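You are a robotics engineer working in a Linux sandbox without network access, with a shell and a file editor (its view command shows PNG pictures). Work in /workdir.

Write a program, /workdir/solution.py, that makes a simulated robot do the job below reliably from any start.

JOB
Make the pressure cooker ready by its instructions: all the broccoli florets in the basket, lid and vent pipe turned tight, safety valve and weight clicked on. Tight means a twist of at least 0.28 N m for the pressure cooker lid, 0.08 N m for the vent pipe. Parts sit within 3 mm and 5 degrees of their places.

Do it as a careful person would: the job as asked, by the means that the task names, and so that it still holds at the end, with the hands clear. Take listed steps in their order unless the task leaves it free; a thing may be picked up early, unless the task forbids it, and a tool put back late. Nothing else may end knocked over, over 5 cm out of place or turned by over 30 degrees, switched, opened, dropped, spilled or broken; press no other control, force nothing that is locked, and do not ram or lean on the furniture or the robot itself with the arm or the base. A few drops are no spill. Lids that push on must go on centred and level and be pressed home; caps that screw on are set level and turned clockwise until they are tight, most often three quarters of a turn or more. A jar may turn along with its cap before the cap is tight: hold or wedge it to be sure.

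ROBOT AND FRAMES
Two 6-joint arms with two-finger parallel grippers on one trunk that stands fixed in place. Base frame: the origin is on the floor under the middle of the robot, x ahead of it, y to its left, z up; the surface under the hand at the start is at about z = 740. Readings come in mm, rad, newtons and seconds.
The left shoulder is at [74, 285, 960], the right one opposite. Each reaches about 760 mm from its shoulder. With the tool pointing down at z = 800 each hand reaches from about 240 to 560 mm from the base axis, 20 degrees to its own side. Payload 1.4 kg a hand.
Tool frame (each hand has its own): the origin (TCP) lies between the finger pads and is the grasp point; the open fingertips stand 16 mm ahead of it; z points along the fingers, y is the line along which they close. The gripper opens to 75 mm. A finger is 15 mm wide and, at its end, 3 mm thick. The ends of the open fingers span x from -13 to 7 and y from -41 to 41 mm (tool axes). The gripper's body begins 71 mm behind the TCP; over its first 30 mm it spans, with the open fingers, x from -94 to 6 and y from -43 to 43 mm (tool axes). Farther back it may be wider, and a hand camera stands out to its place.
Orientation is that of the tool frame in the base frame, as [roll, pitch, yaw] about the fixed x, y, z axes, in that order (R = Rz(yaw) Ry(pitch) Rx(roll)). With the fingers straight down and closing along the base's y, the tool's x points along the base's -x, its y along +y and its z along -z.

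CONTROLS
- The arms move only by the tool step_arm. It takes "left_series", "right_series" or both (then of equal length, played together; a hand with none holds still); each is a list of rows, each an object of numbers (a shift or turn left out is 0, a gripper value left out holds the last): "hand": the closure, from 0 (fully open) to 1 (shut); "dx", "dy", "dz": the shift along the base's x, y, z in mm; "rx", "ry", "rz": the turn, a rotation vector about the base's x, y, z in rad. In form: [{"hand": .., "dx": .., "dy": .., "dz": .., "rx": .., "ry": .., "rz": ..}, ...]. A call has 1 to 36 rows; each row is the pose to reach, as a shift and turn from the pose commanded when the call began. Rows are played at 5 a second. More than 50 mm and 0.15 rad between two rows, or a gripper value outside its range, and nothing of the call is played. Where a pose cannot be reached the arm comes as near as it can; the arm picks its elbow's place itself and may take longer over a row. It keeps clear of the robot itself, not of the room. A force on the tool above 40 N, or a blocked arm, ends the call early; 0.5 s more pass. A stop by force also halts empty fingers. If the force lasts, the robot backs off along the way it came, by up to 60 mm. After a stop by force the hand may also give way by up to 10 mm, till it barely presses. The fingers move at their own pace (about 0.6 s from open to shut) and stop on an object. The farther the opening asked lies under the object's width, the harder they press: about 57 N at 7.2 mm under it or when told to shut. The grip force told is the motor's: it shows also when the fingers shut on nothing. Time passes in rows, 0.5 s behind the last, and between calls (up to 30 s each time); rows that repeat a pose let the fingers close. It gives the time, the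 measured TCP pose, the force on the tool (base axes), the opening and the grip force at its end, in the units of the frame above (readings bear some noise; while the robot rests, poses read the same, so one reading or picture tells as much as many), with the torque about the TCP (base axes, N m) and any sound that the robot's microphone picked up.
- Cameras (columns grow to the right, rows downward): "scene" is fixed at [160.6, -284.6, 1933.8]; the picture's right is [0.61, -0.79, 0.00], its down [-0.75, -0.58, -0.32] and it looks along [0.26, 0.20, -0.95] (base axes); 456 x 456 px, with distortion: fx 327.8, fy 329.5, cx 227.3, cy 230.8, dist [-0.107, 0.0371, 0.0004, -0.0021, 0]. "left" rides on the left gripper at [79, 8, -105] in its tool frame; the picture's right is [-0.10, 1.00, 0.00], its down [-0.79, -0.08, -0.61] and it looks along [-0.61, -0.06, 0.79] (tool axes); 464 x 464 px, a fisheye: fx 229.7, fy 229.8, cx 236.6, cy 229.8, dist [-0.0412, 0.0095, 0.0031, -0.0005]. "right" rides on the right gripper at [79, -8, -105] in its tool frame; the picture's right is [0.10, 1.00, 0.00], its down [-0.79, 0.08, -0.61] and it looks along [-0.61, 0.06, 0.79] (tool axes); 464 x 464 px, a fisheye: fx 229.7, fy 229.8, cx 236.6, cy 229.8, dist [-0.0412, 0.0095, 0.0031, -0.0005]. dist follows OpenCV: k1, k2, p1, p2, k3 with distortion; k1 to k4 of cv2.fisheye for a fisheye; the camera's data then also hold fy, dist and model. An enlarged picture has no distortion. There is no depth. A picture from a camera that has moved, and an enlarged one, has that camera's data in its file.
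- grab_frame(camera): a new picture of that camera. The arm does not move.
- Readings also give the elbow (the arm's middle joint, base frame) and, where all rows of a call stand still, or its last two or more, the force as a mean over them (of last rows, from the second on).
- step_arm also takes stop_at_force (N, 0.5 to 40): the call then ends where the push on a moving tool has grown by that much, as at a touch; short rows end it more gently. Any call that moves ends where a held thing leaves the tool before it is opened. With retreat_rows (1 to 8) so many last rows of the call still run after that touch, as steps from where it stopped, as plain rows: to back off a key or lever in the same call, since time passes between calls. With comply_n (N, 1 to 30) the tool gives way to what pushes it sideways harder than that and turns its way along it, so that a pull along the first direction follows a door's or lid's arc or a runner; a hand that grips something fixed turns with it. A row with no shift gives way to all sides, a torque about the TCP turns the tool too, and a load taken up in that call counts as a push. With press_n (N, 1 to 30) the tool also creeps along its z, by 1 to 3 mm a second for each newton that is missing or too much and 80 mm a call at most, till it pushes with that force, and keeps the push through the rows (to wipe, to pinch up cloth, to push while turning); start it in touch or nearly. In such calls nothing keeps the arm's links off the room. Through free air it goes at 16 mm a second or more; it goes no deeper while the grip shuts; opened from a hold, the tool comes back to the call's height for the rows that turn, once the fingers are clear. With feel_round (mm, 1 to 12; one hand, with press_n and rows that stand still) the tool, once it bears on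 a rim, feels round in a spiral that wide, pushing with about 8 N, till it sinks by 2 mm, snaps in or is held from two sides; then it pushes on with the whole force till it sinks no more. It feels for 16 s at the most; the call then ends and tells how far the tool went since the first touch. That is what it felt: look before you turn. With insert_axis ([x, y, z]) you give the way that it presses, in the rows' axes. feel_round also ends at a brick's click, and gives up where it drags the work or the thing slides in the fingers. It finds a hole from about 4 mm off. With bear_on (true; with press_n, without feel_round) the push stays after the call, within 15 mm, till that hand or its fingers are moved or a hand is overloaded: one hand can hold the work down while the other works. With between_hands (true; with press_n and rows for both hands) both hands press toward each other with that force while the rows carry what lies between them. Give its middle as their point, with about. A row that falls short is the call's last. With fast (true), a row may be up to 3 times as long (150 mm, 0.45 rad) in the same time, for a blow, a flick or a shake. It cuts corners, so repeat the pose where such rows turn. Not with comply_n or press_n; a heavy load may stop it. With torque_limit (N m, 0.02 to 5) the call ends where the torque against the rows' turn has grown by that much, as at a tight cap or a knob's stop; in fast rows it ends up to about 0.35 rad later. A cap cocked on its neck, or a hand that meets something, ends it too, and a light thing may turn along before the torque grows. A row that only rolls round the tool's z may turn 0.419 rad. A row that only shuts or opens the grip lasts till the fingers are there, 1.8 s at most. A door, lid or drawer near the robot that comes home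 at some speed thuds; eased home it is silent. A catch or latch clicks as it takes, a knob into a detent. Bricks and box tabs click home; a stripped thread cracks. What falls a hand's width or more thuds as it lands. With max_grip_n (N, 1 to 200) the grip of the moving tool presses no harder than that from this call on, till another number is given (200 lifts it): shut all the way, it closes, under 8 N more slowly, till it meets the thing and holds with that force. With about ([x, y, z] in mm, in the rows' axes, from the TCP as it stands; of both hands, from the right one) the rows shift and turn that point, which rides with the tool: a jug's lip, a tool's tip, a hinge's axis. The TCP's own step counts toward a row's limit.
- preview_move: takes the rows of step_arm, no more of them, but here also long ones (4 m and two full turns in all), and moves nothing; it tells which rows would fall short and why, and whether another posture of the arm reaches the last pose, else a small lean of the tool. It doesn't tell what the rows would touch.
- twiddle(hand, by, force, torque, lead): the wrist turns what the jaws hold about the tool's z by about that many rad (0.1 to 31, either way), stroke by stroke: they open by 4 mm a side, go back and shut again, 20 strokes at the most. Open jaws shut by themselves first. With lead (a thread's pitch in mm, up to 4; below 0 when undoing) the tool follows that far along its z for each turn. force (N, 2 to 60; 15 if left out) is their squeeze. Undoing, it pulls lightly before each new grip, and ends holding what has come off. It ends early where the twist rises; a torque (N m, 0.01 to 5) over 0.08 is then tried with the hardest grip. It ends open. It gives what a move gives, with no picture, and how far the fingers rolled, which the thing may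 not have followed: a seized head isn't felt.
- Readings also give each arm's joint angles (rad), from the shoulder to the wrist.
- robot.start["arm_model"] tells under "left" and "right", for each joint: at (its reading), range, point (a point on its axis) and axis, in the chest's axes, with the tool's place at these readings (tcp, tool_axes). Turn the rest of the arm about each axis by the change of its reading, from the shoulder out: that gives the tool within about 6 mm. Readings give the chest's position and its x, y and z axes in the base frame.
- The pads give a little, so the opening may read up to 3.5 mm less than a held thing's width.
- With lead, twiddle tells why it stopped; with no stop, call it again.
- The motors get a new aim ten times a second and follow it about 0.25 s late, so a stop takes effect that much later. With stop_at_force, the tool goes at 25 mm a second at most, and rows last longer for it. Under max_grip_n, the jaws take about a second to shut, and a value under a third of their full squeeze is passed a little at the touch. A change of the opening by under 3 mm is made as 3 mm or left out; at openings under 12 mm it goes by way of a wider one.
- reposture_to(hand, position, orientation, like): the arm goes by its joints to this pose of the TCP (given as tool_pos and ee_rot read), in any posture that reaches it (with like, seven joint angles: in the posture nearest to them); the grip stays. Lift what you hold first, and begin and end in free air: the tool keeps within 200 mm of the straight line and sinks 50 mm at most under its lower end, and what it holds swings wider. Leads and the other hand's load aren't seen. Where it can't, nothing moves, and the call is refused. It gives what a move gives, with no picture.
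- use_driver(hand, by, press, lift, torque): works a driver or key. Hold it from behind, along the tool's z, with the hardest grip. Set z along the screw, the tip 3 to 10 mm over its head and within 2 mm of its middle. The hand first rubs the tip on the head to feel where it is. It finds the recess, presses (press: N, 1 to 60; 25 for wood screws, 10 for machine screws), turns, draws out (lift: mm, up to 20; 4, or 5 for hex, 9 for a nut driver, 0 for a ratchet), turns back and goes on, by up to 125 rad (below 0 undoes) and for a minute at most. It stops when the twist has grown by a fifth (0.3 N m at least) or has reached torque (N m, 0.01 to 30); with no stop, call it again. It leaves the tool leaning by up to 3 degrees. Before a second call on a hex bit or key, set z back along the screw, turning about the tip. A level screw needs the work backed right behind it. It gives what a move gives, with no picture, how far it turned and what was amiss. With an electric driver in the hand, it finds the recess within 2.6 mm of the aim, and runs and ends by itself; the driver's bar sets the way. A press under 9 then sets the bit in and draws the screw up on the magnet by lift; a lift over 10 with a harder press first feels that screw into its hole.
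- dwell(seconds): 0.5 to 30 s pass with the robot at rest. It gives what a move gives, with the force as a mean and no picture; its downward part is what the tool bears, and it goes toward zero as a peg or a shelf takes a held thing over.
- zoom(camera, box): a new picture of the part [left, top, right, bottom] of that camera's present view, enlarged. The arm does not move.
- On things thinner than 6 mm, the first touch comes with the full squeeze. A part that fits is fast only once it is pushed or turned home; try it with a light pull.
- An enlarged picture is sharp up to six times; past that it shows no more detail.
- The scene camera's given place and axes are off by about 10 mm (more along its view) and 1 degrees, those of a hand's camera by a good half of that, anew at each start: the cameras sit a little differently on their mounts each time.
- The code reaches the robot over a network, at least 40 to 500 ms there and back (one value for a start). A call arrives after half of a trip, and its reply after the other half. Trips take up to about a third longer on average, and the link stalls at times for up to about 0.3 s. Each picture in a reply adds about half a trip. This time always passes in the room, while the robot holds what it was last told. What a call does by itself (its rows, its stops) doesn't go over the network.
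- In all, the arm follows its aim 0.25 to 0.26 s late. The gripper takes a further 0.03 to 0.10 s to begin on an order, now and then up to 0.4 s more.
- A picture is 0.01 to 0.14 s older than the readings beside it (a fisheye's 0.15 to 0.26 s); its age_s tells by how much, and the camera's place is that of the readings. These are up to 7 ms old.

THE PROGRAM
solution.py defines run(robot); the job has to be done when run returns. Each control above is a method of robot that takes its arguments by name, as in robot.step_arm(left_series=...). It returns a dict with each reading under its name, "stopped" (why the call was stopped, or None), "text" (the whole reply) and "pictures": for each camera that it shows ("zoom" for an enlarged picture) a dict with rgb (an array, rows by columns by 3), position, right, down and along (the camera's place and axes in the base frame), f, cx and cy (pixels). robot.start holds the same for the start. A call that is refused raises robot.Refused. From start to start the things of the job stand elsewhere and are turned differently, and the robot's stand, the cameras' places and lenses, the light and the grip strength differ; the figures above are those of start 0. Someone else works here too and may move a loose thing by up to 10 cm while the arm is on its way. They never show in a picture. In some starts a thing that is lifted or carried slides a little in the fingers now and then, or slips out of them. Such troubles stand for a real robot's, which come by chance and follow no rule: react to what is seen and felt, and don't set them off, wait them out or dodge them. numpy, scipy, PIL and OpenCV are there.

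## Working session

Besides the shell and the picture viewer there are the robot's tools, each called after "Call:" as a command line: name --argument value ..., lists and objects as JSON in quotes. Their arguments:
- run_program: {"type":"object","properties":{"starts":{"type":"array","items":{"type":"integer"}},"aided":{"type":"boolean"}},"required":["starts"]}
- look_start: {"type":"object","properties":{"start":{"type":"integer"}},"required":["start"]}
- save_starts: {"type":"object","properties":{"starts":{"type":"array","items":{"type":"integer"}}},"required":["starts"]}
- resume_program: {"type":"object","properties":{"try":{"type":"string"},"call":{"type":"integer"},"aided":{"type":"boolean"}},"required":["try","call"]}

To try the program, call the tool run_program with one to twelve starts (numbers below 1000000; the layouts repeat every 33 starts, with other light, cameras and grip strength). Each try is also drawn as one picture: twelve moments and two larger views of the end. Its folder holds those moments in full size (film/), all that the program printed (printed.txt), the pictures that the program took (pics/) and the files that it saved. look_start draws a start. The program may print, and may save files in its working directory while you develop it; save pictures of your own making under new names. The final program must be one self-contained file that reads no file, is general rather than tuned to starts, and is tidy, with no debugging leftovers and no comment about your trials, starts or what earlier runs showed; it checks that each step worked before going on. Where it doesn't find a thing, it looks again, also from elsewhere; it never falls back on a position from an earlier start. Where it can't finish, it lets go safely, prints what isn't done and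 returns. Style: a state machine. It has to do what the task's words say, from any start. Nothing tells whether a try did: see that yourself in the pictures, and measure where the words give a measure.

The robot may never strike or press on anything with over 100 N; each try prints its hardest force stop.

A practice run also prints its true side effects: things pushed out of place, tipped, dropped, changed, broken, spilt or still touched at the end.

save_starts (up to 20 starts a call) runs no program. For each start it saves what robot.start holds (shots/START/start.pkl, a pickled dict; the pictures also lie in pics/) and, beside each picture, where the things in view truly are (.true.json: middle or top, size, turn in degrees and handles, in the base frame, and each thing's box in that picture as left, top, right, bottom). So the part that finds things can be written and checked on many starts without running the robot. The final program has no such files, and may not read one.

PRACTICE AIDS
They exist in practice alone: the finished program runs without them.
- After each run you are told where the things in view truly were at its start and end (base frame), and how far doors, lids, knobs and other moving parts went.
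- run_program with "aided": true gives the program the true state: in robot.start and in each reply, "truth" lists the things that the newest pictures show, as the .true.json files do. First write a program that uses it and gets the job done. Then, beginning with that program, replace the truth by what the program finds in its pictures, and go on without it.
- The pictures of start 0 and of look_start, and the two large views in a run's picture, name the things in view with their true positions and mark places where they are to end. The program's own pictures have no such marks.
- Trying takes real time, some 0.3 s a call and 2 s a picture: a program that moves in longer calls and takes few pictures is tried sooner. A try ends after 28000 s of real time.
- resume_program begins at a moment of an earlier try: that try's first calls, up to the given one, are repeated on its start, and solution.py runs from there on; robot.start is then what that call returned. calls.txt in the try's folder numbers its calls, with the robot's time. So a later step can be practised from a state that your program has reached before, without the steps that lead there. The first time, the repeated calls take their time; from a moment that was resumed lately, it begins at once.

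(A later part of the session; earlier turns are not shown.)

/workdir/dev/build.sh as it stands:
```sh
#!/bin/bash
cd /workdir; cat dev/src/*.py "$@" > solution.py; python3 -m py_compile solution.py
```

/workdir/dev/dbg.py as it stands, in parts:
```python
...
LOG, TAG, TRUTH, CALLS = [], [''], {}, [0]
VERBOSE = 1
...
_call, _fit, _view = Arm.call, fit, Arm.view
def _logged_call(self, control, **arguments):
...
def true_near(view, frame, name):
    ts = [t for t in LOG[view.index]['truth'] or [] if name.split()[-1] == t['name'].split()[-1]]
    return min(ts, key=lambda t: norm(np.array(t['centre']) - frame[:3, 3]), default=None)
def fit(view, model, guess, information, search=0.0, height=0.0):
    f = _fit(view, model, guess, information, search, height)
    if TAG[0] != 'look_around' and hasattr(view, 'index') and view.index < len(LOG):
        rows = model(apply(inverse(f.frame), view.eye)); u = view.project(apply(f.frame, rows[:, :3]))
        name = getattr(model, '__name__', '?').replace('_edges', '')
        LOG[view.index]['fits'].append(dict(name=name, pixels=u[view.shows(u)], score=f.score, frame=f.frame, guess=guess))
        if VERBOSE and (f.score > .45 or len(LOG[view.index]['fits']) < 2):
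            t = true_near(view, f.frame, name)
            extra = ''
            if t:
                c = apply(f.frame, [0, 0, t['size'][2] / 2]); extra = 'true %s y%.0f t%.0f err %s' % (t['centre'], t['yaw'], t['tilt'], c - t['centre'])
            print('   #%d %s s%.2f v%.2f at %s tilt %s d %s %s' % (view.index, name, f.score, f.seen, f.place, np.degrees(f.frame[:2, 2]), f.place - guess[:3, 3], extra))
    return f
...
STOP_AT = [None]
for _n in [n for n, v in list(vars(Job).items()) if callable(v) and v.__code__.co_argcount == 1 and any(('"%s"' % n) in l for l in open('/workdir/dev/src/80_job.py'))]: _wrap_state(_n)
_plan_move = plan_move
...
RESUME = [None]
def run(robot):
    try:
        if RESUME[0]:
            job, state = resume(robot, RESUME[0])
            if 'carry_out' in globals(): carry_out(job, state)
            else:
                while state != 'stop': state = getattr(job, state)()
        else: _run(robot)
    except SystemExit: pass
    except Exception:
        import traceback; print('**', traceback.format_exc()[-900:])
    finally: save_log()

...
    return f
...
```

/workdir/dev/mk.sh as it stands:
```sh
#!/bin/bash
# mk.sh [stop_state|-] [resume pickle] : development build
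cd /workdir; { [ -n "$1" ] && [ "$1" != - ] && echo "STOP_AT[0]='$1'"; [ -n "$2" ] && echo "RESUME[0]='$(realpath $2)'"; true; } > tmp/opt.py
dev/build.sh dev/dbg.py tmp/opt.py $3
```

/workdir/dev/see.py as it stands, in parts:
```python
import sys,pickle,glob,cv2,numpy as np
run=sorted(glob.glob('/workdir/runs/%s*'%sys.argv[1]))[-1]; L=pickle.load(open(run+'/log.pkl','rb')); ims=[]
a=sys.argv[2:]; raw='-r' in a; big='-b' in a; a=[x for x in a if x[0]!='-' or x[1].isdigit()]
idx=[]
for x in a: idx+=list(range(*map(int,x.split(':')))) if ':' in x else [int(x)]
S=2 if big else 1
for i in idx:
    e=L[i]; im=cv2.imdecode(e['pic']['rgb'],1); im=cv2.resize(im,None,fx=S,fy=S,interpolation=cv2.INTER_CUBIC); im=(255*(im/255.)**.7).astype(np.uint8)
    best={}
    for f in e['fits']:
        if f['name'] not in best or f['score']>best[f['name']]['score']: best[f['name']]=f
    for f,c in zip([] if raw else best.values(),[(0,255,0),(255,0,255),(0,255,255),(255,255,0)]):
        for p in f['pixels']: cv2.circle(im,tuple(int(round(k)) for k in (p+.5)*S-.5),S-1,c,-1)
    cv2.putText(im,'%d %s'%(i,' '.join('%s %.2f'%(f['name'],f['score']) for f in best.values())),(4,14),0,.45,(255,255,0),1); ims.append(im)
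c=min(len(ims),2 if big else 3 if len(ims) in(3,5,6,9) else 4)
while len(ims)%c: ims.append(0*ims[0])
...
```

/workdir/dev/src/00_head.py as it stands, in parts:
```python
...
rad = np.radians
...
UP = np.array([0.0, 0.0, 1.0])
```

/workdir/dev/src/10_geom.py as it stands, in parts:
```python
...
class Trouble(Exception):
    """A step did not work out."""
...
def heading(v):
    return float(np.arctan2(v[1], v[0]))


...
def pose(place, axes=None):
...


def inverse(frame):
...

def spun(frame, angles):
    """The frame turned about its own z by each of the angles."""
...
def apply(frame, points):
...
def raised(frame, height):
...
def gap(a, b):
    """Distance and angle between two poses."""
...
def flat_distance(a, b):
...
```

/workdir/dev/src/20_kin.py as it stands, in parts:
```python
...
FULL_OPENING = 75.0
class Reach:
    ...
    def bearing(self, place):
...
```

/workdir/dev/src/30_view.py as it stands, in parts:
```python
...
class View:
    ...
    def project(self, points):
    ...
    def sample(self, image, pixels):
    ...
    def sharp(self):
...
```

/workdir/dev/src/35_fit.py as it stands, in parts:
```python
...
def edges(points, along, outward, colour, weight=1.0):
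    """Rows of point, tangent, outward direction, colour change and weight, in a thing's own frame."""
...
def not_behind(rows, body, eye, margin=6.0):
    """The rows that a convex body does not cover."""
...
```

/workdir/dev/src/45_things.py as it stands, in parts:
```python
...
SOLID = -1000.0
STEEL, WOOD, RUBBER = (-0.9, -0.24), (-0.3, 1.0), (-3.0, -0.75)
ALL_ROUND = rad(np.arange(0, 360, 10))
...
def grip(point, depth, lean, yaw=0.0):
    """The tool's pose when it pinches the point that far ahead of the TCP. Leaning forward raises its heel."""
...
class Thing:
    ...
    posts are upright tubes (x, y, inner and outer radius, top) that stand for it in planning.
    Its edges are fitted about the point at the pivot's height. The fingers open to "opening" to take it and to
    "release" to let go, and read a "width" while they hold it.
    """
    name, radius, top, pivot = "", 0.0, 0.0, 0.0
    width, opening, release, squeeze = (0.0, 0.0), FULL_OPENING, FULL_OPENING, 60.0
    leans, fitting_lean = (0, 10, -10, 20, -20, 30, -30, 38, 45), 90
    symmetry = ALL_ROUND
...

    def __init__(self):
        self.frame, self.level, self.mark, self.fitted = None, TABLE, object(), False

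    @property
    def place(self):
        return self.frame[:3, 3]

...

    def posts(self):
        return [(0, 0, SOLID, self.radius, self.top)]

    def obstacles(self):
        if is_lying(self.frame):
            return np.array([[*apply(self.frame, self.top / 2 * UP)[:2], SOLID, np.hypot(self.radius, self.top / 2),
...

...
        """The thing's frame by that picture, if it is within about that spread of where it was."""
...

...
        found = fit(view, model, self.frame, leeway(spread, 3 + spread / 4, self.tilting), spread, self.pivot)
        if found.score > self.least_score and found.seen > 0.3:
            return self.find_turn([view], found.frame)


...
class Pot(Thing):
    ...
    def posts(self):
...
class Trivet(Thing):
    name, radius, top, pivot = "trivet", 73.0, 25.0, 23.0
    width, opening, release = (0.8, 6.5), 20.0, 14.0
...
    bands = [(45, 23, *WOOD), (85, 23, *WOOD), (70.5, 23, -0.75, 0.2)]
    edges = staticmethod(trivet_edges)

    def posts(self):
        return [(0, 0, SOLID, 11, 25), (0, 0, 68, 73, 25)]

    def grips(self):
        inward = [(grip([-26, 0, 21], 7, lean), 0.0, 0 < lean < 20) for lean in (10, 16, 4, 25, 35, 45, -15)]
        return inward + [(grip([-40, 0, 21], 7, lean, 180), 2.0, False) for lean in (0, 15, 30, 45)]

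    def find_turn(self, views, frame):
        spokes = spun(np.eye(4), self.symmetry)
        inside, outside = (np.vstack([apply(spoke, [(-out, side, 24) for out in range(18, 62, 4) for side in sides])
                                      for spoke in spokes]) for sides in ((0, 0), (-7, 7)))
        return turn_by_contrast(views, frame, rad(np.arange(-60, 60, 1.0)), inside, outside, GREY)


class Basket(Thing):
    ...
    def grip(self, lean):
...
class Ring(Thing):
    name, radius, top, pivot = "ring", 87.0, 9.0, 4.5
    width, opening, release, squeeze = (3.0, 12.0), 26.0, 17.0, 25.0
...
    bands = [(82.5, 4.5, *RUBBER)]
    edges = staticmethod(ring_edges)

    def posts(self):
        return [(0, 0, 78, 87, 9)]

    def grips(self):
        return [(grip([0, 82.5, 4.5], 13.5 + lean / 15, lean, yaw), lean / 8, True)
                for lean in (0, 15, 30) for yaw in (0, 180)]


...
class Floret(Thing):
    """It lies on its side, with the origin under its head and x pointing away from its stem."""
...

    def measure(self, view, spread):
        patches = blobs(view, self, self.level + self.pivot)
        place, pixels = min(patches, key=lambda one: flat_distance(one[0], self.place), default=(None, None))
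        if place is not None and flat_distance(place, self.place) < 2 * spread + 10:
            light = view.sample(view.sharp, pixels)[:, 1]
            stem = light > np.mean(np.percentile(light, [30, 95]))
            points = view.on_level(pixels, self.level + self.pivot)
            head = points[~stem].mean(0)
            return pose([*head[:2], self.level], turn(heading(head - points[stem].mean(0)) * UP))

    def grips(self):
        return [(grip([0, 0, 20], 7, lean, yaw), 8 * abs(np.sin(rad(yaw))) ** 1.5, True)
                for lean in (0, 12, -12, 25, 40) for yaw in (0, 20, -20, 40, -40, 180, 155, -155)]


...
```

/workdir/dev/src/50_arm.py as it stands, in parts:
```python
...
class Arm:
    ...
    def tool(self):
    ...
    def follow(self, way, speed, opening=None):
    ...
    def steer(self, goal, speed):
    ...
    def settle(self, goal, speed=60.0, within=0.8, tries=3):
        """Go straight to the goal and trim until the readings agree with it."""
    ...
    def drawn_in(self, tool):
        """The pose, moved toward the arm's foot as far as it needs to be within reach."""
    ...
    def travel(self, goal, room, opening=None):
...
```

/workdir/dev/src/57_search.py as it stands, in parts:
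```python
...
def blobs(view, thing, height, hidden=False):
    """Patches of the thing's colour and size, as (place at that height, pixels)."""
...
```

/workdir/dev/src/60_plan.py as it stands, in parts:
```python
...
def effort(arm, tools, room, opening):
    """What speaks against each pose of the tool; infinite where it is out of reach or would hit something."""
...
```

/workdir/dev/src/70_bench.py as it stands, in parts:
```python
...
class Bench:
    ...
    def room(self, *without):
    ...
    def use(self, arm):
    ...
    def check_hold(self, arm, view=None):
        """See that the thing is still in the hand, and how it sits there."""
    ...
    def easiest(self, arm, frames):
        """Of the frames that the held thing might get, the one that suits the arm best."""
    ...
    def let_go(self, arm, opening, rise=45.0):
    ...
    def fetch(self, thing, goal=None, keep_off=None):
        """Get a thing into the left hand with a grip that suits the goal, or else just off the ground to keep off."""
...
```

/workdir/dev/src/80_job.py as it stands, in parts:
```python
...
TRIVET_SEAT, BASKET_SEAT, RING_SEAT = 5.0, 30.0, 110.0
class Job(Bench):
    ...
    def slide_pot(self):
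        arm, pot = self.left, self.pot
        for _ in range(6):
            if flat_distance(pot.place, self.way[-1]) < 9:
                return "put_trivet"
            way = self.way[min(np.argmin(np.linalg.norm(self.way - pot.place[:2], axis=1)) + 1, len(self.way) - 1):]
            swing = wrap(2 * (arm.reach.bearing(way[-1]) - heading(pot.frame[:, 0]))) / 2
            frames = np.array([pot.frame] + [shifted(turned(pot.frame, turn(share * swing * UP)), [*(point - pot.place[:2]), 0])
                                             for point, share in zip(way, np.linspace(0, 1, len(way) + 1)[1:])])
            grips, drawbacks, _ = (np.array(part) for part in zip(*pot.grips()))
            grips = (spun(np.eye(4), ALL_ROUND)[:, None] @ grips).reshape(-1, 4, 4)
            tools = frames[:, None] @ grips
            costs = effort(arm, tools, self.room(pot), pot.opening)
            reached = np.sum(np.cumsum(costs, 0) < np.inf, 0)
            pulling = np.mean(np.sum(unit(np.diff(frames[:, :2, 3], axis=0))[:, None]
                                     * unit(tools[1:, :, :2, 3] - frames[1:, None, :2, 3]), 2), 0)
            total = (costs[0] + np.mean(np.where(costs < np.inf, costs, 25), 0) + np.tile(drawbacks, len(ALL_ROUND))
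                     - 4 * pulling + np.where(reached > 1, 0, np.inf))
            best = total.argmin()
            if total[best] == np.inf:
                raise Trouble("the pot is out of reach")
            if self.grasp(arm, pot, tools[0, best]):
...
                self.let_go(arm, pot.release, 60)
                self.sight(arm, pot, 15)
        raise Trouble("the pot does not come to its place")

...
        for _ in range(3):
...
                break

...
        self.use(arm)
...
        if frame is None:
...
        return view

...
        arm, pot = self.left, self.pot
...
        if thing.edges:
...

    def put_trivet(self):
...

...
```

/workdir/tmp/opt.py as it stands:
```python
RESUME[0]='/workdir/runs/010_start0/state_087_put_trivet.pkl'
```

Call:
run_program --starts '[0]' --aided true

```text
start 0: the program ran to its end; ended at 136 s after 87 calls; force stops 0; side effects: none; picture: runs/010_start0/film.png
truly, at the start (base frame, mm): pressure cooker pot middle [632.0, 84.0, 797.0], turned -95.0 degrees; steamer trivet middle [430.0, 215.0, 752.0], turned -81.0 degrees; steamer basket middle [385.0, -190.0, 777.0], turned -90.0 degrees; broccoli floret middle [330.0, 85.0, 768.0], turned -90.0 degrees; broccoli floret middle [265.0, -39.0, 759.0], turned -173.0 degrees; broccoli floret middle [359.0, -73.0, 768.0], turned -64.0 degrees; sealing ring middle [502.0, -374.0, 759.0], turned -96.0 degrees; pressure cooker lid middle [571.0, 404.0, 769.0], turned -68.0 degrees; safety valve middle [292.0, 248.0, 750.0], turned 51.0 degrees; vent pipe middle [304.0, -307.0, 748.0], turned -84.0 degrees; pressure weight middle [401.0, -542.0, 756.0], turned -161.0 degrees; cream prep board middle [335.0, 10.0, 744.0], turned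 -90.0 degrees; long drying board middle [502.0, -374.0, 747.0], turned -96.0 degrees; valve holder middle [360.0, 360.0, 744.0], turned -90.0 degrees
truly, at the end (base frame, mm): pressure cooker pot middle [407.0, 228.0, 797.0], turned -12.0 degrees; steamer trivet middle [353.0, 544.0, 752.0], turned -20.0 degrees; steamer basket middle [385.0, -190.0, 777.0], turned -90.0 degrees; broccoli floret middle [330.0, 85.0, 768.0], turned -90.0 degrees; broccoli floret middle [265.0, -39.0, 759.0], turned -173.0 degrees; broccoli floret middle [359.0, -73.0, 768.0], turned -64.0 degrees; sealing ring middle [502.0, -374.0, 759.0], turned -96.0 degrees; pressure cooker lid middle [571.0, 404.0, 769.0], turned -68.0 degrees; safety valve middle [416.0, 436.0, 750.0], turned 82.0 degrees; vent pipe middle [304.0, -307.0, 748.0], turned -84.0 degrees; pressure weight middle [401.0, -542.0, 756.0], turned -161.0 degrees; cream prep board middle [335.0, 10.0, 744.0], turned -90.0 degrees; valve holder middle [360.0, 360.0, 744.0], turned -90.0 degrees; long drying board middle [502.0, -374.0, 747.0], turned -96.0 degrees
 v0.63 at [356.7 546.6 765.9] tilt [1.7 1.4] d [ 0.5  0.5 -1.4] true [355.0, 545.0, 776.0] y-20 t2 err [2.  1.9 2.4]
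   #24 valve s0.81 v1.00 at [292.7 247.9 739. ] tilt [-0.  0.] d [-1.5  0.7 -1. ] true [292.0, 248.0, 750.0] y51 t0 err [ 0.7 -0.1 -1. ]
   #24 valve s0.81 v1.00 at [292.7 247.9 739. ] tilt [-0.1  0. ] d [-1.5  0.7 -1. ] true [292.0, 248.0, 750.0] y51 t0 err [ 0.7 -0.1 -1. ]
   #24 valve s0.36 v1.00 at [305.9 240.7 751.7] tilt [-50.1  27.9] d [ 3.  -1.5  2.7] true [292.0, 248.0, 750.0] y51 t0 err [ 5.1 -2.4  1.7]
   #24 valve s0.36 v1.00 at [283.5 252.7 748.4] tilt [ 50.9 -26.4] d [-2.   0.5 -0.6] true [292.0, 248.0, 750.0] y51 t0 err [ 0.4  0.1 -1.6]
   plan safety valve: left cost 7.5 lean 0 roll 2 spot (array([418., 438., 740.]), '')
   #25 valve s0.81 v1.00 at [292.7 248.3 739.3] tilt [0.  0.1] d [-0.   0.5  0.2] true [292.0, 248.0, 750.0] y51 t0 err [ 0.7  0.4 -0.7]
   #26 valve s0.78 v1.00 at [292.7 248.2 739.6] tilt [0.2 0.3] d [ 0.1 -0.2  0.3] true [292.0, 248.0, 750.0] y51 t0 err [ 0.8  0.2 -0.4]
   shut 16.2 force 57.4 moved [ 0.  -0.5 -0. ] F [-0.3  0.2 -0.4]
   #27 valve s0.75 v0.52 at [293.9 247.2 767.4] tilt [-1.5  0.3] d [ 0.7 -0.5 -1. ] true [291.0, 248.0, 779.0] y51 t0 err [ 2.6 -0.8 -1.6]
   #28 valve s0.78 v0.52 at [418.6 437.3 766.2] tilt [-1.1 -0.8] d [ 0.4  0.2 -0.4] true [416.0, 436.0, 777.0] y82 t2 err [ 2.4  1.2 -0.8]
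== slide_pot call 69 cpu 16
   #29 pot s0.65 v0.89 at [633.8  84.6 742.2] tilt [-0.1  0.9] d [ 4.1 -0.7  2.2] true [632.0, 84.0, 797.0] y-95 t0 err [1.7 1.5 2.2]
   #30 pot s0.63 v0.87 at [634.1  85.1 741.7] tilt [0.2 0.9] d [0.9 0.5 0.1] true [632.0, 84.0, 797.0] y-95 t0 err [2.3 1.9 1.7]
   shut 15.9 force 56.9 moved [ 1.3 -0.6  0. ] F [ 1.6 -0.3  1. ]
   #31 pot s0.58 v0.79 at [539.2 141.5 737.8] tilt [-0.9  0.8] d [-0.8 -3.  -6.5] true [535.0, 142.0, 797.0] y-59 t0 err [ 3.3  0.3 -2.2]
drag [540.  144.5 744.3] [539.2 141.5 737.8] [ 4.8 -1.9  2.7]
   #32 pot s0.51 v0.73 at [417.4 228.8 739.9] tilt [0.1 1.4] d [ 3.9 -0.6  5.9] true [418.0, 228.0, 797.0] y-14 t0 err [-0.5  2.1 -0.1]
drag [413.5 229.3 734. ] [417.4 228.8 739.9] [ 1.6 -0.6  1.6]
   #33 pot s0.61 v0.73 at [403.6 229.5 739.7] tilt [ 1.1 -0.4] d [ 4.9 -2.6  2.9] true [407.0, 228.0, 797.0] y-12 t0 err [-2.4  1.1 -0.3]
drag [398.7 232.1 736.8] [403.6 229.5 739.7] [ 0.5  1.  -3.1]
   #34 pot s0.65 v0.87 at [403.7 227.8 740.9] tilt [0.8 0.2] d [ 5.1 -4.3  4.1] true [407.0, 228.0, 797.0] y-12 t0 err [-2.5 -0.   0.9]
== put_trivet call 87 cpu 16
```

```bash
cd /workdir/dev && python3 - <<'E'
def sub(f,a,b,cnt=1):
    s=open(f).read(); assert a in s,(f,a); open(f,'w').write(s.replace(a,b,cnt))
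f='dbg.py'
sub(f,"VERBOSE = 1\n","""VERBOSE = 1
import builtins
_out = open('debug.txt', 'w')
def print(*a):
    builtins.print(*a, file=_out, flush=True)
    if a and isinstance(a[0], str) and a[0].startswith(('Traceback', 'Not done', 'Done', '**')): builtins.print(*a)
""")
sub(f,"print(traceback.format_exc()[-1500:])","print('**', traceback.format_exc()[-900:])")
sub(f,"(f.score > .35 or len(LOG[view.index]['fits']) < 3)","(f.score > .45 or len(LOG[view.index]['fits']) < 2)")
f='src/80_job.py'
s=open(f).read()
i=s.index('                for last in (reached'); j=s.index('                self.let_go(arm, pot.release')
s=s[:i]+'''                arm.follow(list(frames[:reached[best]] @ inverse(frames[0]) @ arm.tool), 60.0)
'''+s[j:]
s=s.replace("self.way[-1]) < 7:","self.way[-1]) < 9:")
i=s.index('    def put_trivet'); j=s.index('def run(robot)')
s=s[:i]+'''    def align(self, seat, height, within):
        """Hold the thing that high over its seat in the pot, as judged from a picture of both."""
        arm = self.left
        for _ in range(3):
            view = arm.view()
            self.check_hold(arm, view)
            frame = self.pot.measure(view, 4, arm.held if arm.held.opaque else None)
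            self.pot.frame = self.pot.frame if frame is None else frame
            goal = self.pot.frame @ raised(seat, height)
            off = flat_distance(apply(inverse(goal), arm.held.place), (0, 0))
            print("   align", height, "off", apply(inverse(goal), arm.held.place))
            arm.settle(goal @ inverse(arm.hold), 40.0)
            if off < within:
                break

    def look_into_pot(self):
        """A picture from over the pot's middle, with the pot measured in it."""
        arm = self.left
        tools = spun(pose(self.pot.middle), ALL_ROUND) @ grip([60, 0, 0], 85, 0)
        cost = effort(arm, tools, self.room(), FULL_OPENING) + [gap(tool, arm.tool)[1] for tool in tools]
        self.use(arm)
        arm.travel(tools[cost.argmin()], self.room(), FULL_OPENING)
        view = arm.view()
        frame = self.pot.measure(view, 10)
        if frame is None:
            raise Trouble("the pot is not where it was")
        self.pot.frame = frame
        return view

    def bring_to_pot(self, thing, seats, drop):
        """Set a thing on one of those seats in the pot's frame, letting go that high over it."""
        arm, pot = self.left, self.pot
        self.fetch(thing, pot.frame @ raised(seats, max(drop, 0)))
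        seat = raised(inverse(pot.frame) @ self.easiest(arm, pot.frame @ raised(seats, drop)), -drop)
        depth = pot.top - seat[2, 3]
        arm.travel(arm.drawn_in(pot.frame @ raised(seat, depth + 14) @ inverse(arm.hold)), self.room())
        self.align(seat, depth + 8, 2.0)
        if thing.edges:
            for height in (depth / 2, 8) if depth > 20 else ():
                arm.settle(pot.frame @ raised(seat, height) @ inverse(arm.hold), 40.0)
                self.align(seat, height, 1.0)
        arm.steer(pot.frame @ raised(seat, drop) @ inverse(arm.hold), 25.0)
        self.let_go(arm, thing.release, max(pot.place[2] + pot.top + 35 - arm.tool[2, 3], 30))
        thing.frame = pot.frame @ seat
        thing.level = thing.place[2]

    def put_in_pot(self, thing, height, drop):
        self.bring_to_pot(thing, spun(pose(height * UP), ALL_ROUND), drop)
        frame = thing.measure(self.look_into_pot(), 5)
        print("   seated", thing.name, None if frame is None else (inverse(self.pot.frame) @ frame)[:3, 2:].T)

    def put_trivet(self):
        self.put_in_pot(self.trivet, TRIVET_SEAT, -1.0)
        return "put_basket"

    def put_basket(self):
        self.put_in_pot(self.basket, BASKET_SEAT, -1.0)
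        return "put_florets"

    def put_florets(self):
        ahead = self.left.reach.bearing(self.pot.place) - heading(self.pot.frame[:, 0])
        for floret, angle in zip(self.florets, (0, 115, -115)):
            seats = spun(np.eye(4), ahead + rad(angle + np.array([-6, 0, 6]))) @ pose([-30, 0, BASKET_SEAT + 3])
            self.bring_to_pot(floret, seats, 10.0)
        self.look_into_pot()
        return "put_ring"

    def put_ring(self):
        self.put_in_pot(self.ring, RING_SEAT, 3.0)
        return "put_lid"

    def put_lid(self):
        return "stop"


'''+s[j:]
open(f,'w').write(s)
f='src/45_things.py'
sub(f,'''    def measure(self, view, spread):
        """The thing's frame by that picture, if it is within about that spread of where it was."""
        found = fit(view, self.edges, self.frame,''','''    def measure(self, view, spread, cover=None):
        """The thing's frame by that picture, if it is within about that spread of where it was."""
        def model(eye):
            return self.edges(eye) if cover is None else not_behind(self.edges(eye), hull, eye)

        model.__name__ = self.name
        hull = None if cover is None else apply(inverse(self.frame), cover.hull(2.0))
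        found = fit(view, model, self.frame,''')
sub(f,"small, flank, bands, edges, least_score, tilting = False, None, None, None, 0.4, 0.02","small, opaque, flank, bands, edges, least_score, tilting = False, True, None, None, None, 0.4, 0.02")
sub(f,"    symmetry = rad([0, 120, 240])\n","    symmetry, opaque = rad([0, 120, 240]), False\n")
sub(f,"    bands = [(82.5, 4.5, *RUBBER)]\n","    opaque, tilting = False, 0.06\n    bands = [(82.5, 4.5, *RUBBER)]\n")
sub(f,'''    def measure(self, view, spread):
        patches = blobs(view, self, self.level + self.pivot)''','''    def posts(self):
        return [(0, 0, SOLID, 14, 41), (0, 12, SOLID, 12, 35), (0, -12, SOLID, 12, 35), (-26, 0, SOLID, 11, 28)]

    def measure(self, view, spread):
        patches = blobs(view, self, self.level + self.pivot)''')
sub(f,"grip([0, 0, 20], 4, lean, yaw)","grip([0, 0, 20], 7, lean, yaw)")
s=open('dbg.py').read()
s+='''
_fm = Floret.measure
def _floret_measure(self, view, spread):
    f = _fm(self, view, spread)
    t = f is not None and true_near(view, f, 'floret')
    print('   #%d floret' % view.index, None if f is None else (f[:3, 3], round(np.degrees(heading(f[:, 0])))), t and (t['centre'], t['yaw'] + 90, t['tilt'], apply(inverse(f), t['centre'])))
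    if f is not None: LOG[view.index]['fits'].append(dict(name='floret', pixels=view.project(apply(f, [(x, 0, 21) for x in range(-38, 13, 2)] + [(0, y, 21) for y in range(-23, 24, 2)])), score=1, frame=f))
    return f
Floret.measure = _floret_measure
'''
open('dbg.py','w').write(s)
E
ls ../runs/010_start0/ && ./mk.sh - runs/010_start0/state_087_put_trivet.pkl; tail -3 ../runs/010_start0/calls.txt
```

```text
calls.txt
film
film.png
log.pkl
pics
printed.txt
solution.py
state_000_look_around.pkl
state_032_clear_way.pkl
state_069_slide_pot.pkl
state_087_put_trivet.pkl
85 134.3 s step_arm
86 136.3 s step_arm
87 136.4 s grab_frame
```

Call:
resume_program --try "010_start0" --call 87 --aided true

```text
start 0: the program ran to its end; ended at 246 s after 74 calls; force stops 0; side effects: none; picture: runs/011_start0/film.png
truly, at the start (base frame, mm): pressure cooker pot middle [632.0, 84.0, 797.0], turned -95.0 degrees; steamer trivet middle [430.0, 215.0, 752.0], turned -81.0 degrees; steamer basket middle [385.0, -190.0, 777.0], turned -90.0 degrees; broccoli floret middle [330.0, 85.0, 768.0], turned -90.0 degrees; broccoli floret middle [265.0, -39.0, 759.0], turned -173.0 degrees; broccoli floret middle [359.0, -73.0, 768.0], turned -64.0 degrees; sealing ring middle [502.0, -374.0, 759.0], turned -96.0 degrees; pressure cooker lid middle [571.0, 404.0, 769.0], turned -68.0 degrees; safety valve middle [292.0, 248.0, 750.0], turned 51.0 degrees; vent pipe middle [304.0, -307.0, 748.0], turned -84.0 degrees; pressure weight middle [401.0, -542.0, 756.0], turned -161.0 degrees; cream prep board middle [335.0, 10.0, 744.0], turned -90.0 degrees; long drying board middle [502.0, -374.0, 747.0], turned -96.0 degrees; valve holder middle [360.0, 360.0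, 744.0], turned -90.0 degrees
truly, at the end (base frame, mm): pressure cooker pot middle [407.0, 228.0, 797.0], turned -12.0 degrees; steamer basket middle [407.0, 228.0, 808.0], turned -39.0 degrees; broccoli floret middle [330.0, 85.0, 768.0], turned -90.0 degrees; broccoli floret middle [265.0, -39.0, 759.0], turned -173.0 degrees; broccoli floret middle [359.0, -73.0, 768.0], turned -64.0 degrees; sealing ring middle [502.0, -374.0, 759.0], turned -96.0 degrees; pressure cooker lid middle [571.0, 404.0, 769.0], turned -68.0 degrees; safety valve middle [416.0, 436.0, 750.0], turned 82.0 degrees; vent pipe middle [304.0, -307.0, 748.0], turned -84.0 degrees; pressure weight middle [401.0, -542.0, 756.0], turned -161.0 degrees; cream prep board middle [335.0, 10.0, 744.0], turned -90.0 degrees; long drying board middle [502.0, -374.0, 747.0], turned -96.0 degrees; valve holder middle [360.0, 360.0, 744.0], turned -90.0 degrees
** ", line 1608, in take
    if not self.grasp(arm, thing, tool):
           ~~~~~~~~~~^^^^^^^^^^^^^^^^^^
  File "solution.py", line 1589, in grasp
    if not self.sight(arm, thing, spread):
           ~~~~~~~~~~^^^^^^^^^^^^^^^^^^^^
  File "solution.py", line 1549, in sight
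    frame = thing.measure(view, spread)
  File "solution.py", line 1890, in _floret_measure
    f = _fm(self, view, spread)
  File "solution.py", line 786, in measure
    light = view.sample(view.sharp, pixels)[:, 1]
            ~~~~~~~~~~~^^^^^^^^^^^^^^^^^^^^
  File "solution.py", line 287, in sample
    values = cv2.remap(image, flat[..., 0], flat[..., 1], cv2.INTER_LINEAR, borderMode=cv2.BORDER_REPLICATE)
cv2.error: OpenCV(4.12.0) /io/opencv/modules/imgproc/src/imgwarp.cpp:1713: error: (-215:Assertion failed) dst.cols < SHRT_MAX && dst.rows < SHRT_MAX && src.cols < SHRT_MAX && src.rows < SHRT_MAX in function 'remap'
```

```bash
cd /workdir && head -70 runs/011_start0/debug.txt | cut -c1-170; ls runs/011_start0; python3 dev/see.py 011 3 4 6 7 8 12 14 16
```

```text
== put_trivet call 87 cpu 0
   plan trivet: left cost 1.4 lean 10 roll 0 spot None
   #0 trivet s0.71 v0.85 at [356.2 546.  740.7] tilt [-0.  -0.1] d [ 1.2 -0.   0.7] true [353.0, 544.0, 752.0] y-20 t0 err [3.2 2.  1.2]
   #1 trivet s0.62 v0.79 at [356.2 546.2 741.3] tilt [ 0.5 -0. ] d [-0.   0.4  1. ] true [353.0, 544.0, 752.0] y-20 t0 err [3.3 2.2 1.8]
   shut 3.5 force 57.1 moved [-0.8  0.6  0.1] F [-1.4 -0.6  0.5]
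   #2 trivet s0.58 v0.66 at [356.4 546.3 768.3] tilt [0.6 0.4] d [0.8 0.  0. ] true [353.0, 544.0, 780.0] y-20 t0 err [3.5 2.4 0.8]
   #3 trivet s0.59 v0.66 at [404.1 228.6 871.6] tilt [1.6 0.3] d [-1.   0.5  0.5] true [403.0, 230.0, 884.0] y-72 t0 err [ 1.5 -1.3  0.1]
   #3 pot s0.63 v0.82 at [406.3 227.  739.7] tilt [ 0.6 -0.4] d [ 2.5 -0.8 -1. ] true [407.0, 228.0, 797.0] y-12 t0 err [-0.  -1.3 -0.3]
   align 116.99999999999989 off [-4.3  1.2  9.8]
   #4 trivet s0.61 v0.66 at [407.  226.  860.7] tilt [ 1.1 -0.2] d [-0.  0.  0.] true [405.0, 227.0, 873.0] y-78 t1 err [ 2.3 -1.1  0.2]
   #4 pot s0.61 v0.82 at [406.8 227.4 740.1] tilt [ 0.5 -0.4] d [0.5 0.4 0.4] true [407.0, 228.0, 797.0] y-12 t0 err [ 0.3 -1.   0.1]
   align 116.99999999999989 off [-0.7 -0.8 -1.4]
   #5 trivet s0.55 v0.66 at [408.7 227.1 799.1] tilt [-0.5 -0.7] d [ 1.2 -0.1 -0.3] true [405.0, 227.0, 812.0] y-75 t2 err [ 3.6 -0.1 -0.4]
   #5 pot s0.59 v0.60 at [406.6 228.1 739.3] tilt [ 1.  -0.1] d [-0.2  0.6 -0.8] true [407.0, 228.0, 797.0] y-12 t0 err [ 0.6 -0.  -0.7]
   align 54.49999999999994 off [ 1.3 -0.6  0.3]
   #6 trivet s0.58 v0.66 at [407.  227.8 798.6] tilt [0.5 0.2] d [ 0.1 -0.1 -0.1] true [403.0, 228.0, 811.0] y-75 t0 err [ 4.1 -0.2  0.1]
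   #6 pot s0.61 v0.58 at [406.5 228.  739.7] tilt [1.1 0.1] d [-0.  -0.   0.4] true [407.0, 228.0, 797.0] y-12 t0 err [ 0.6  0.1 -0.3]
   align 54.49999999999994 off [-0.6 -0.5 -0.6]
   #7 trivet s0.10 v0.66 at [406.4 228.  753.9] tilt [-0.6  0.4] d [-0.3  0.1  0.9] true [404.0, 229.0, 766.0] y-72 t1 err [ 2.2 -0.9  0.4]
   #7 pot s0.54 v0.38 at [406.  226.9 737.9] tilt [ 1.5 -0.1] d [-0.5 -1.1 -1.8] true [407.0, 228.0, 797.0] y-12 t0 err [ 0.4 -1.1 -2.1]
   align 8 off [0.  1.  2.1]
   #8 pot s0.75 v0.98 at [405.3 228.6 740.6] tilt [ 1.  -0.4] d [-0.7  1.6  2.6] true [407.0, 228.0, 797.0] y-12 t0 err [-0.7  0.1  0.6]
   #8 trivet s0.72 v1.00 at [402.2 228.3 743. ] tilt [ 1.6 -0.1] d [-3.9  1.4  0.1] true [404.0, 228.0, 758.0] y-72 t0 err [-1.5  0.3 -2.5]
   seated trivet [[-0.  -0.   1. ]
 [ 3.   1.   2.4]]
== put_basket call 124 cpu 1
   plan basket: left cost 5.2 lean 30 roll -3 spot None
   #9 basket s0.66 v1.00 at [ 386.7 -194.7  741.8] tilt [0.1 1. ] d [ 2.6 -5.5  1.8] true [385.0, -190.0, 777.0] y-90 t0 err [ 1.7 -4.1  1.8]
   #10 basket s0.64 v0.93 at [ 387.8 -192.2  741.2] tilt [0.2 0.9] d [1.4 0.5 0.9] true [385.0, -190.0, 777.0] y-90 t0 err [ 2.9 -1.7  1.2]
   shut 16.7 force 56.9 moved [0.  0.1 0.1] F [ 0.6 -0.6 -0.2]
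   #11 basket s0.65 v0.90 at [ 384.5 -188.9  765.3] tilt [0.6 0.1] d [-0.3  0.1  0.5] true [383.0, -187.0, 801.0] y-90 t1 err [ 1.8 -1.8  1.3]
   #12 basket s0.56 v0.90 at [408.2 227.3 867.9] tilt [ 1.2 -0.7] d [ 0.1 -0.1 -0.1] true [404.0, 227.0, 905.0] y-45 t2 err [ 5.  -0.2 -0.1]
   #12 pot s0.71 v1.00 at [407.6 228.7 739.9] tilt [ 0.8 -0.3] d [ 2.3  0.1 -0.6] true [407.0, 228.0, 797.0] y-12 t0 err [ 1.4  0.4 -0.1]
   align 92.00000000000023 off [-1.5  0.   5.9]
   #13 basket s0.47 v0.90 at [408.3 227.7 812.8] tilt [1.4 0.7] d [-0.5 -0.5  0.5] true [405.0, 229.0, 850.0] y-60 t1 err [ 4.2 -0.9 -0.2]
   #13 pot s0.60 v1.00 at [408.  227.7 739.9] tilt [0.7 0.1] d [ 0.5 -0.9 -0. ] true [407.0, 228.0, 797.0] y-12 t0 err [ 1.7 -0.2 -0.1]
   align 42.000000000000114 off [-0.6  0.2  0.9]
   #14 basket s0.34 v0.90 at [410.7 228.3 778.5] tilt [-0.7  0.1] d [ 0.6  0.5 -0.6] true [406.0, 228.0, 816.0] y-54 t1 err [ 4.3  0.4 -0.5]
   #14 pot s0.46 v0.85 at [409.6 227.8 740.6] tilt [0.3 0.2] d [1.6 0.1 0.7] true [407.0, 228.0, 797.0] y-12 t0 err [ 2.9 -0.   0.6]
   align 8 off [ 0.1 -0.3  0.5]
   #15 pot s0.73 v0.98 at [408.  228.5 741.5] tilt [0.  0.2] d [-1.6  0.7  0.9] true [407.0, 228.0, 797.0] y-12 t0 err [1.  0.7 1.5]
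   seated basket [[-0.  -0.   1. ]
 [ 0.9 -1.9 32.2]]
== put_florets call 154 cpu 2
   #16 floret (array([262.9, -46.6, 740. ]), -115) ([265.0, -39.0, 759.0], -83.0, 49, array([-7.8, -1.3, 19. ]))
   plan floret: left cost 3.0 lean 0 roll -50 spot None
   #17 floret (array([263. , -48.1, 740. ]), -117) ([265.0, -39.0, 759.0], -83.0, 49, array([-9. , -2.4, 19. ]))
** ", line 1608, in take
    if not self.grasp(arm, thing, tool):
           ~~~~~~~~~~^^^^^^^^^^^^^^^^^^
  File "solution.py", line 1589, in grasp
    if not self.sight(arm, thing, spread):
           ~~~~~~~~~~^^^^^^^^^^^^^^^^^^^^
  File "solution.py", line 1549, in sight
    frame = thing.measure(view, spread)
  File "solution.py", line 1890, in _floret_measure
    f = _fm(self, view, spread)
  File "solution.py", line 786, in measure
    light = view.sample(view.sharp, pixels)[:, 1]
            ~~~~~~~~~~~^^^^^^^^^^^^^^^^^^^^
  File "solution.py", line 287, in sample
    values = cv2.remap(image, flat[..., 0], flat[..., 1], cv2.INTER_LINEAR, borderMode=cv2.BORDER_REPLICATE)
cv2.error: OpenCV(4.12.0) /io/opencv/modules/imgproc/src/imgwarp.cpp:1713: error: (-215:Assertion failed) dst.cols < SHRT_MAX && dst.rows < SHRT_MAX && src.cols < SHRT_MA


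calls.txt
debug.txt
film
film.png
log.pkl
pics
printed.txt
solution.py
state_087_put_trivet.pkl
state_124_put_basket.pkl
state_154_put_florets.pkl
```

View /workdir/tmp/a.png

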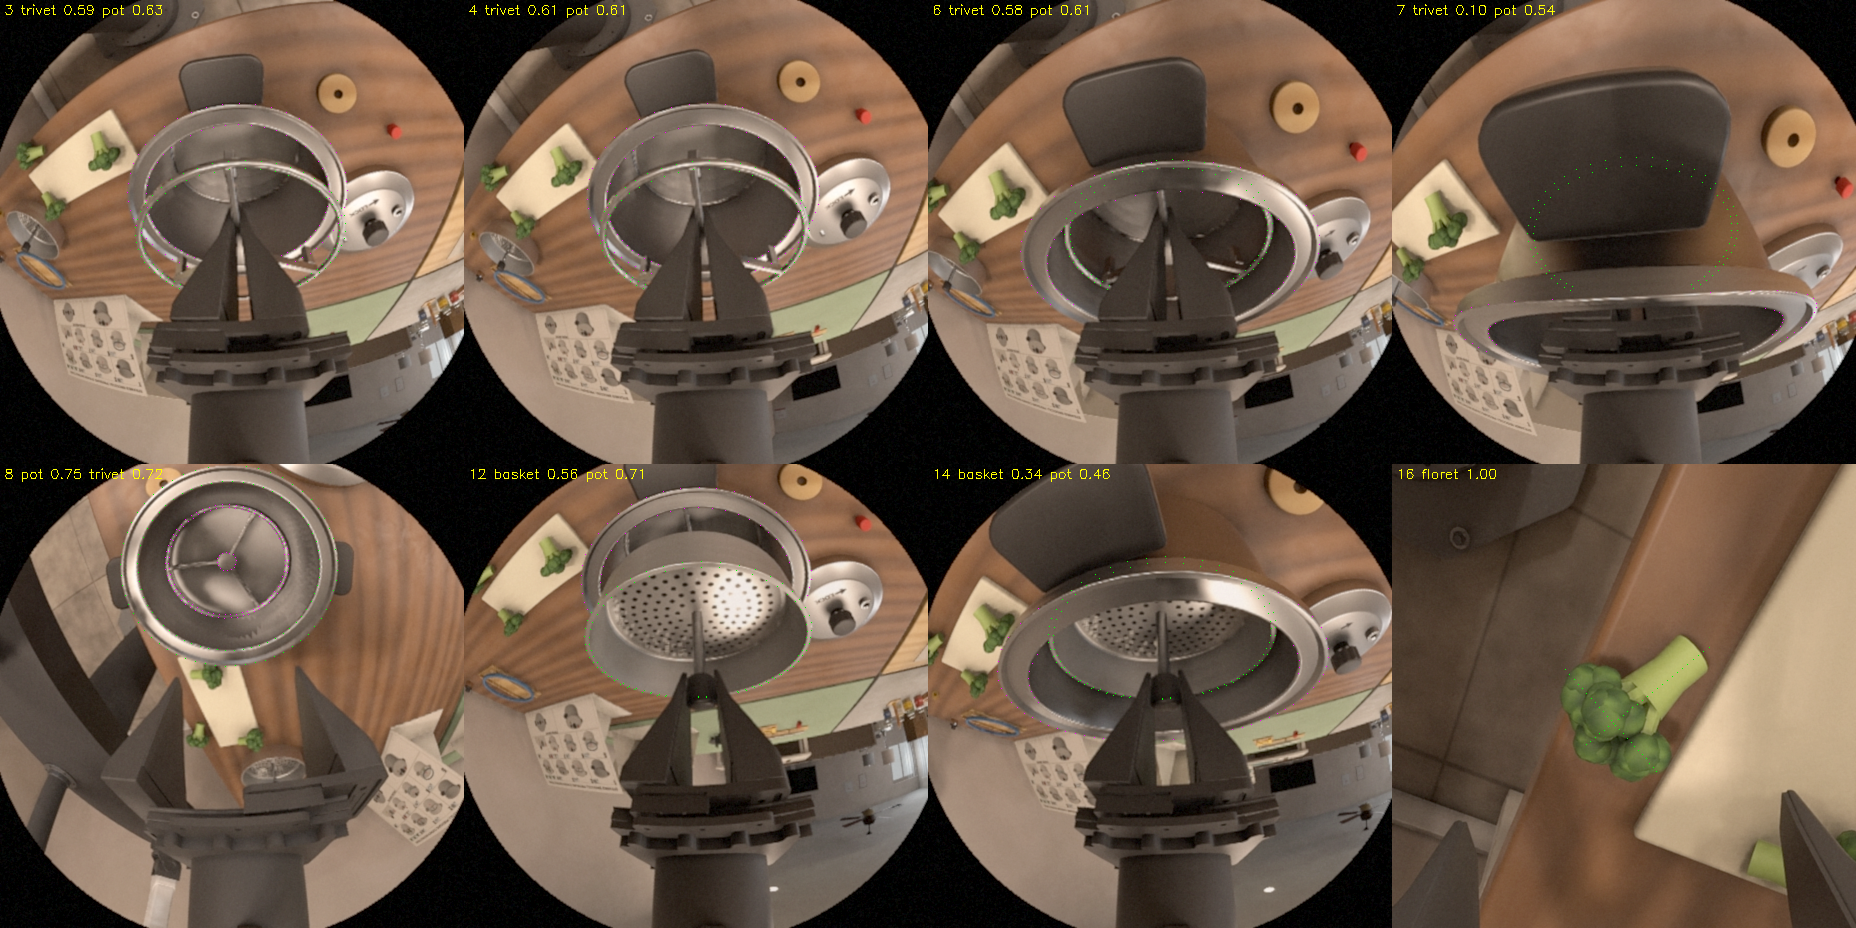

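```bash
cd /workdir/dev && python3 - <<'E'
def sub(f,a,b,cnt=1):
    s=open(f).read(); assert a in s,(f,a); open(f,'w').write(s.replace(a,b,cnt))
sub('src/45_things.py',"light = view.sample(view.sharp, pixels)[:, 1]","light = view.sharp[pixels[:, 1].astype(int), pixels[:, 0].astype(int), 1]")
sub('src/80_job.py',"pose([-30, 0, BASKET_SEAT + 3])","pose([-33, 0, BASKET_SEAT + 3])")
sub('dbg.py',"print('**', traceback.format_exc()[-900:])","print(' ', traceback.format_exc()); print('**', traceback.format_exc()[-300:])")
sub('dbg.py',"a[0].startswith(('Traceback', 'Not done'","a[0].startswith(('Not done'")
E
./mk.sh - runs/011_start0/state_154_put_florets.pkl; grep -n -E "^(15[2-5]|6[5-8]) " ../runs/011_start0/calls.txt; head -3 ../runs/011_start0/calls.txt; cd ..; python3 dev/see.py 011 4 6 -b
```

```text
65:65 103.4 s zoom
66:66 104.9 s step_arm
67:67 106.5 s step_arm
68:68 107.9 s step_arm
152:152 229.2 s step_arm
153:153 233.6 s step_arm
154:154 233.7 s grab_frame
155:155 239.8 s step_arm
1 1.6 s step_arm
2 4.0 s step_arm
3 4.1 s grab_frame
```

View /workdir/tmp/a.png

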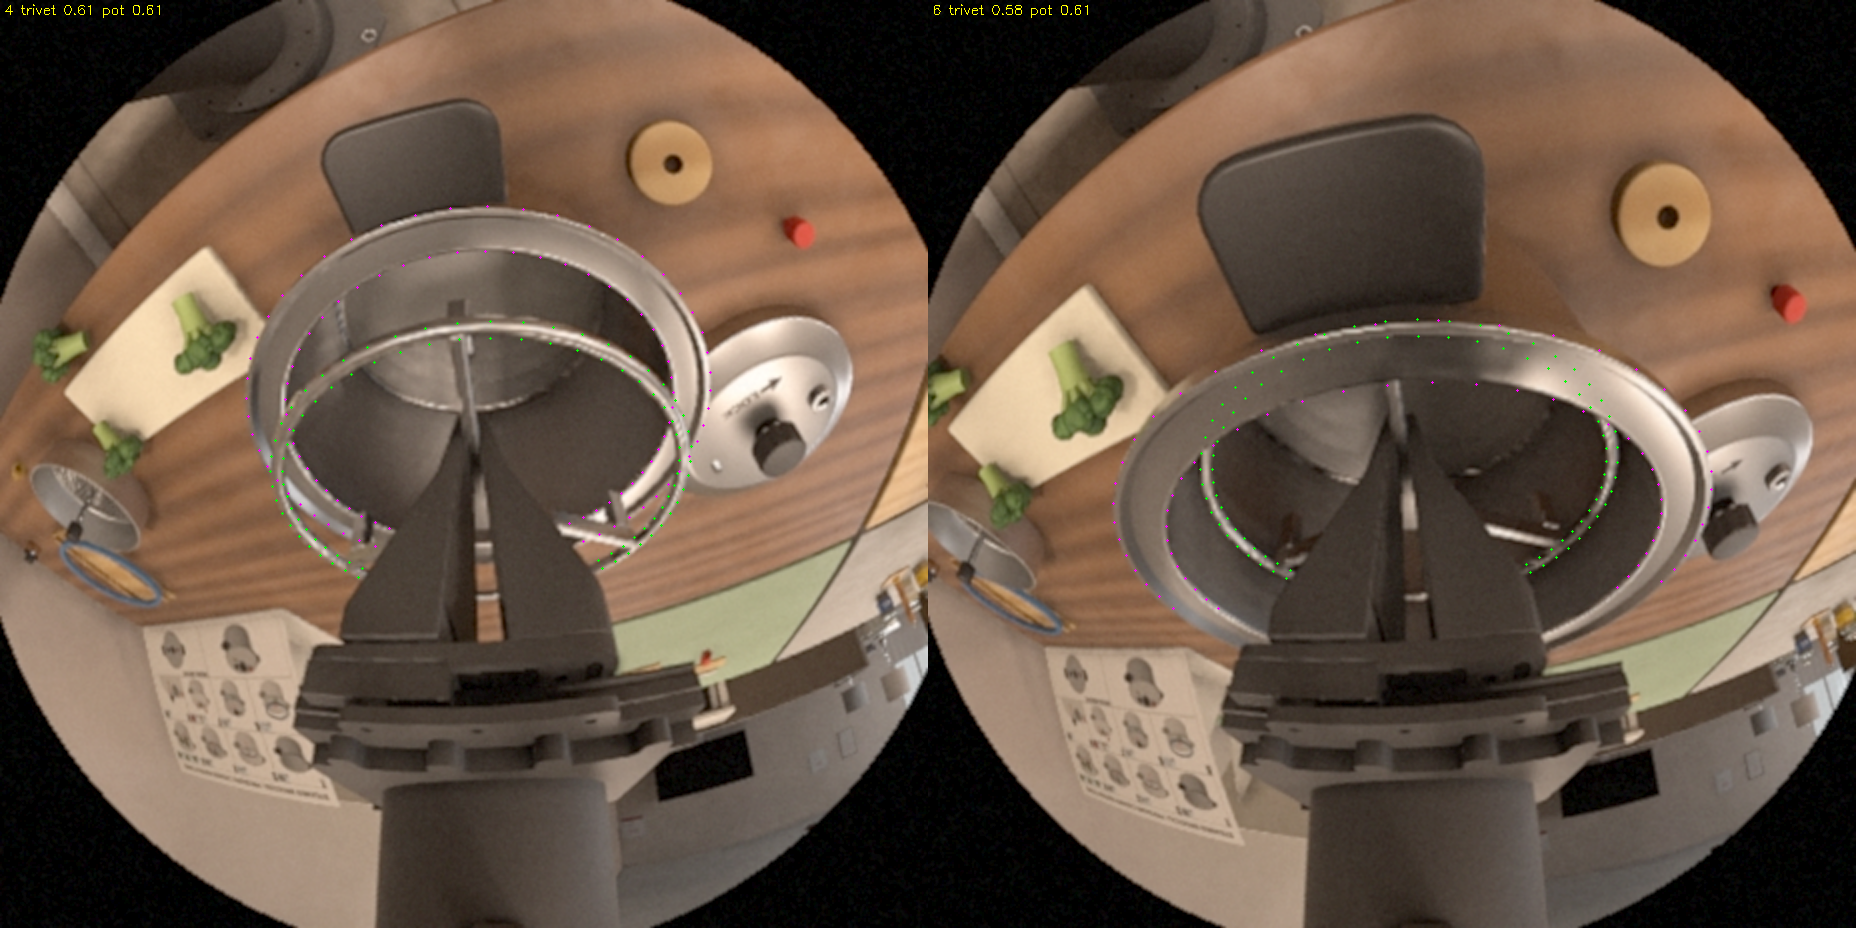

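Call:
resume_program --try "011_start0" --call 154 --aided true

```text
start 0: the program ran to its end; ended at 315 s after 41 calls; force stops 1, the hardest at 45 N; side effects: pc floret0 is still touched; picture: runs/012_start0/film.png
truly, at the start (base frame, mm): pressure cooker pot middle [632.0, 84.0, 797.0], turned -95.0 degrees; steamer trivet middle [430.0, 215.0, 752.0], turned -81.0 degrees; steamer basket middle [385.0, -190.0, 777.0], turned -90.0 degrees; broccoli floret middle [330.0, 85.0, 768.0], turned -90.0 degrees; broccoli floret middle [265.0, -39.0, 759.0], turned -173.0 degrees; broccoli floret middle [359.0, -73.0, 768.0], turned -64.0 degrees; sealing ring middle [502.0, -374.0, 759.0], turned -96.0 degrees; pressure cooker lid middle [571.0, 404.0, 769.0], turned -68.0 degrees; safety valve middle [292.0, 248.0, 750.0], turned 51.0 degrees; vent pipe middle [304.0, -307.0, 748.0], turned -84.0 degrees; pressure weight middle [401.0, -542.0, 756.0], turned -161.0 degrees; cream prep board middle [335.0, 10.0, 744.0], turned -90.0 degrees; long drying board middle [502.0, -374.0, 747.0], turned -96.0 degrees; valve holder middle [360.0, 360.0, 744.0], turned -90.0 degrees
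truly, at the end (base frame, mm): pressure cooker pot middle [406.0, 228.0, 797.0], turned -12.0 degrees; steamer trivet middle [404.0, 228.0, 758.0], turned -72.0 degrees; steamer basket middle [406.0, 228.0, 808.0], turned -39.0 degrees; broccoli floret middle [354.0, 218.0, 833.0], turned -69.0 degrees; broccoli floret middle [366.0, 235.0, 793.0], turned -70.0 degrees; broccoli floret middle [359.0, -73.0, 768.0], turned -64.0 degrees; sealing ring middle [502.0, -374.0, 759.0], turned -96.0 degrees; pressure cooker lid middle [571.0, 404.0, 769.0], turned -68.0 degrees; vent pipe middle [304.0, -307.0, 748.0], turned -84.0 degrees; pressure weight middle [401.0, -542.0, 756.0], turned -161.0 degrees; valve holder middle [360.0, 360.0, 744.0], turned -90.0 degrees; cream prep board middle [335.0, 10.0, 744.0], turned -90.0 degrees; long drying board middle [502.0, -374.0, 747.0], turned -96.0 degrees
** e 983, in follow
    raise Trouble("the %s arm was stopped: %s" % (self.side, self.stopped))
<run_path>.Trouble: the left arm was stopped: stopped in row 17 (left hand): the force on the tool passed its limit at 45 N (the readings are from after the stop); the commanded pose is now the measured one
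```

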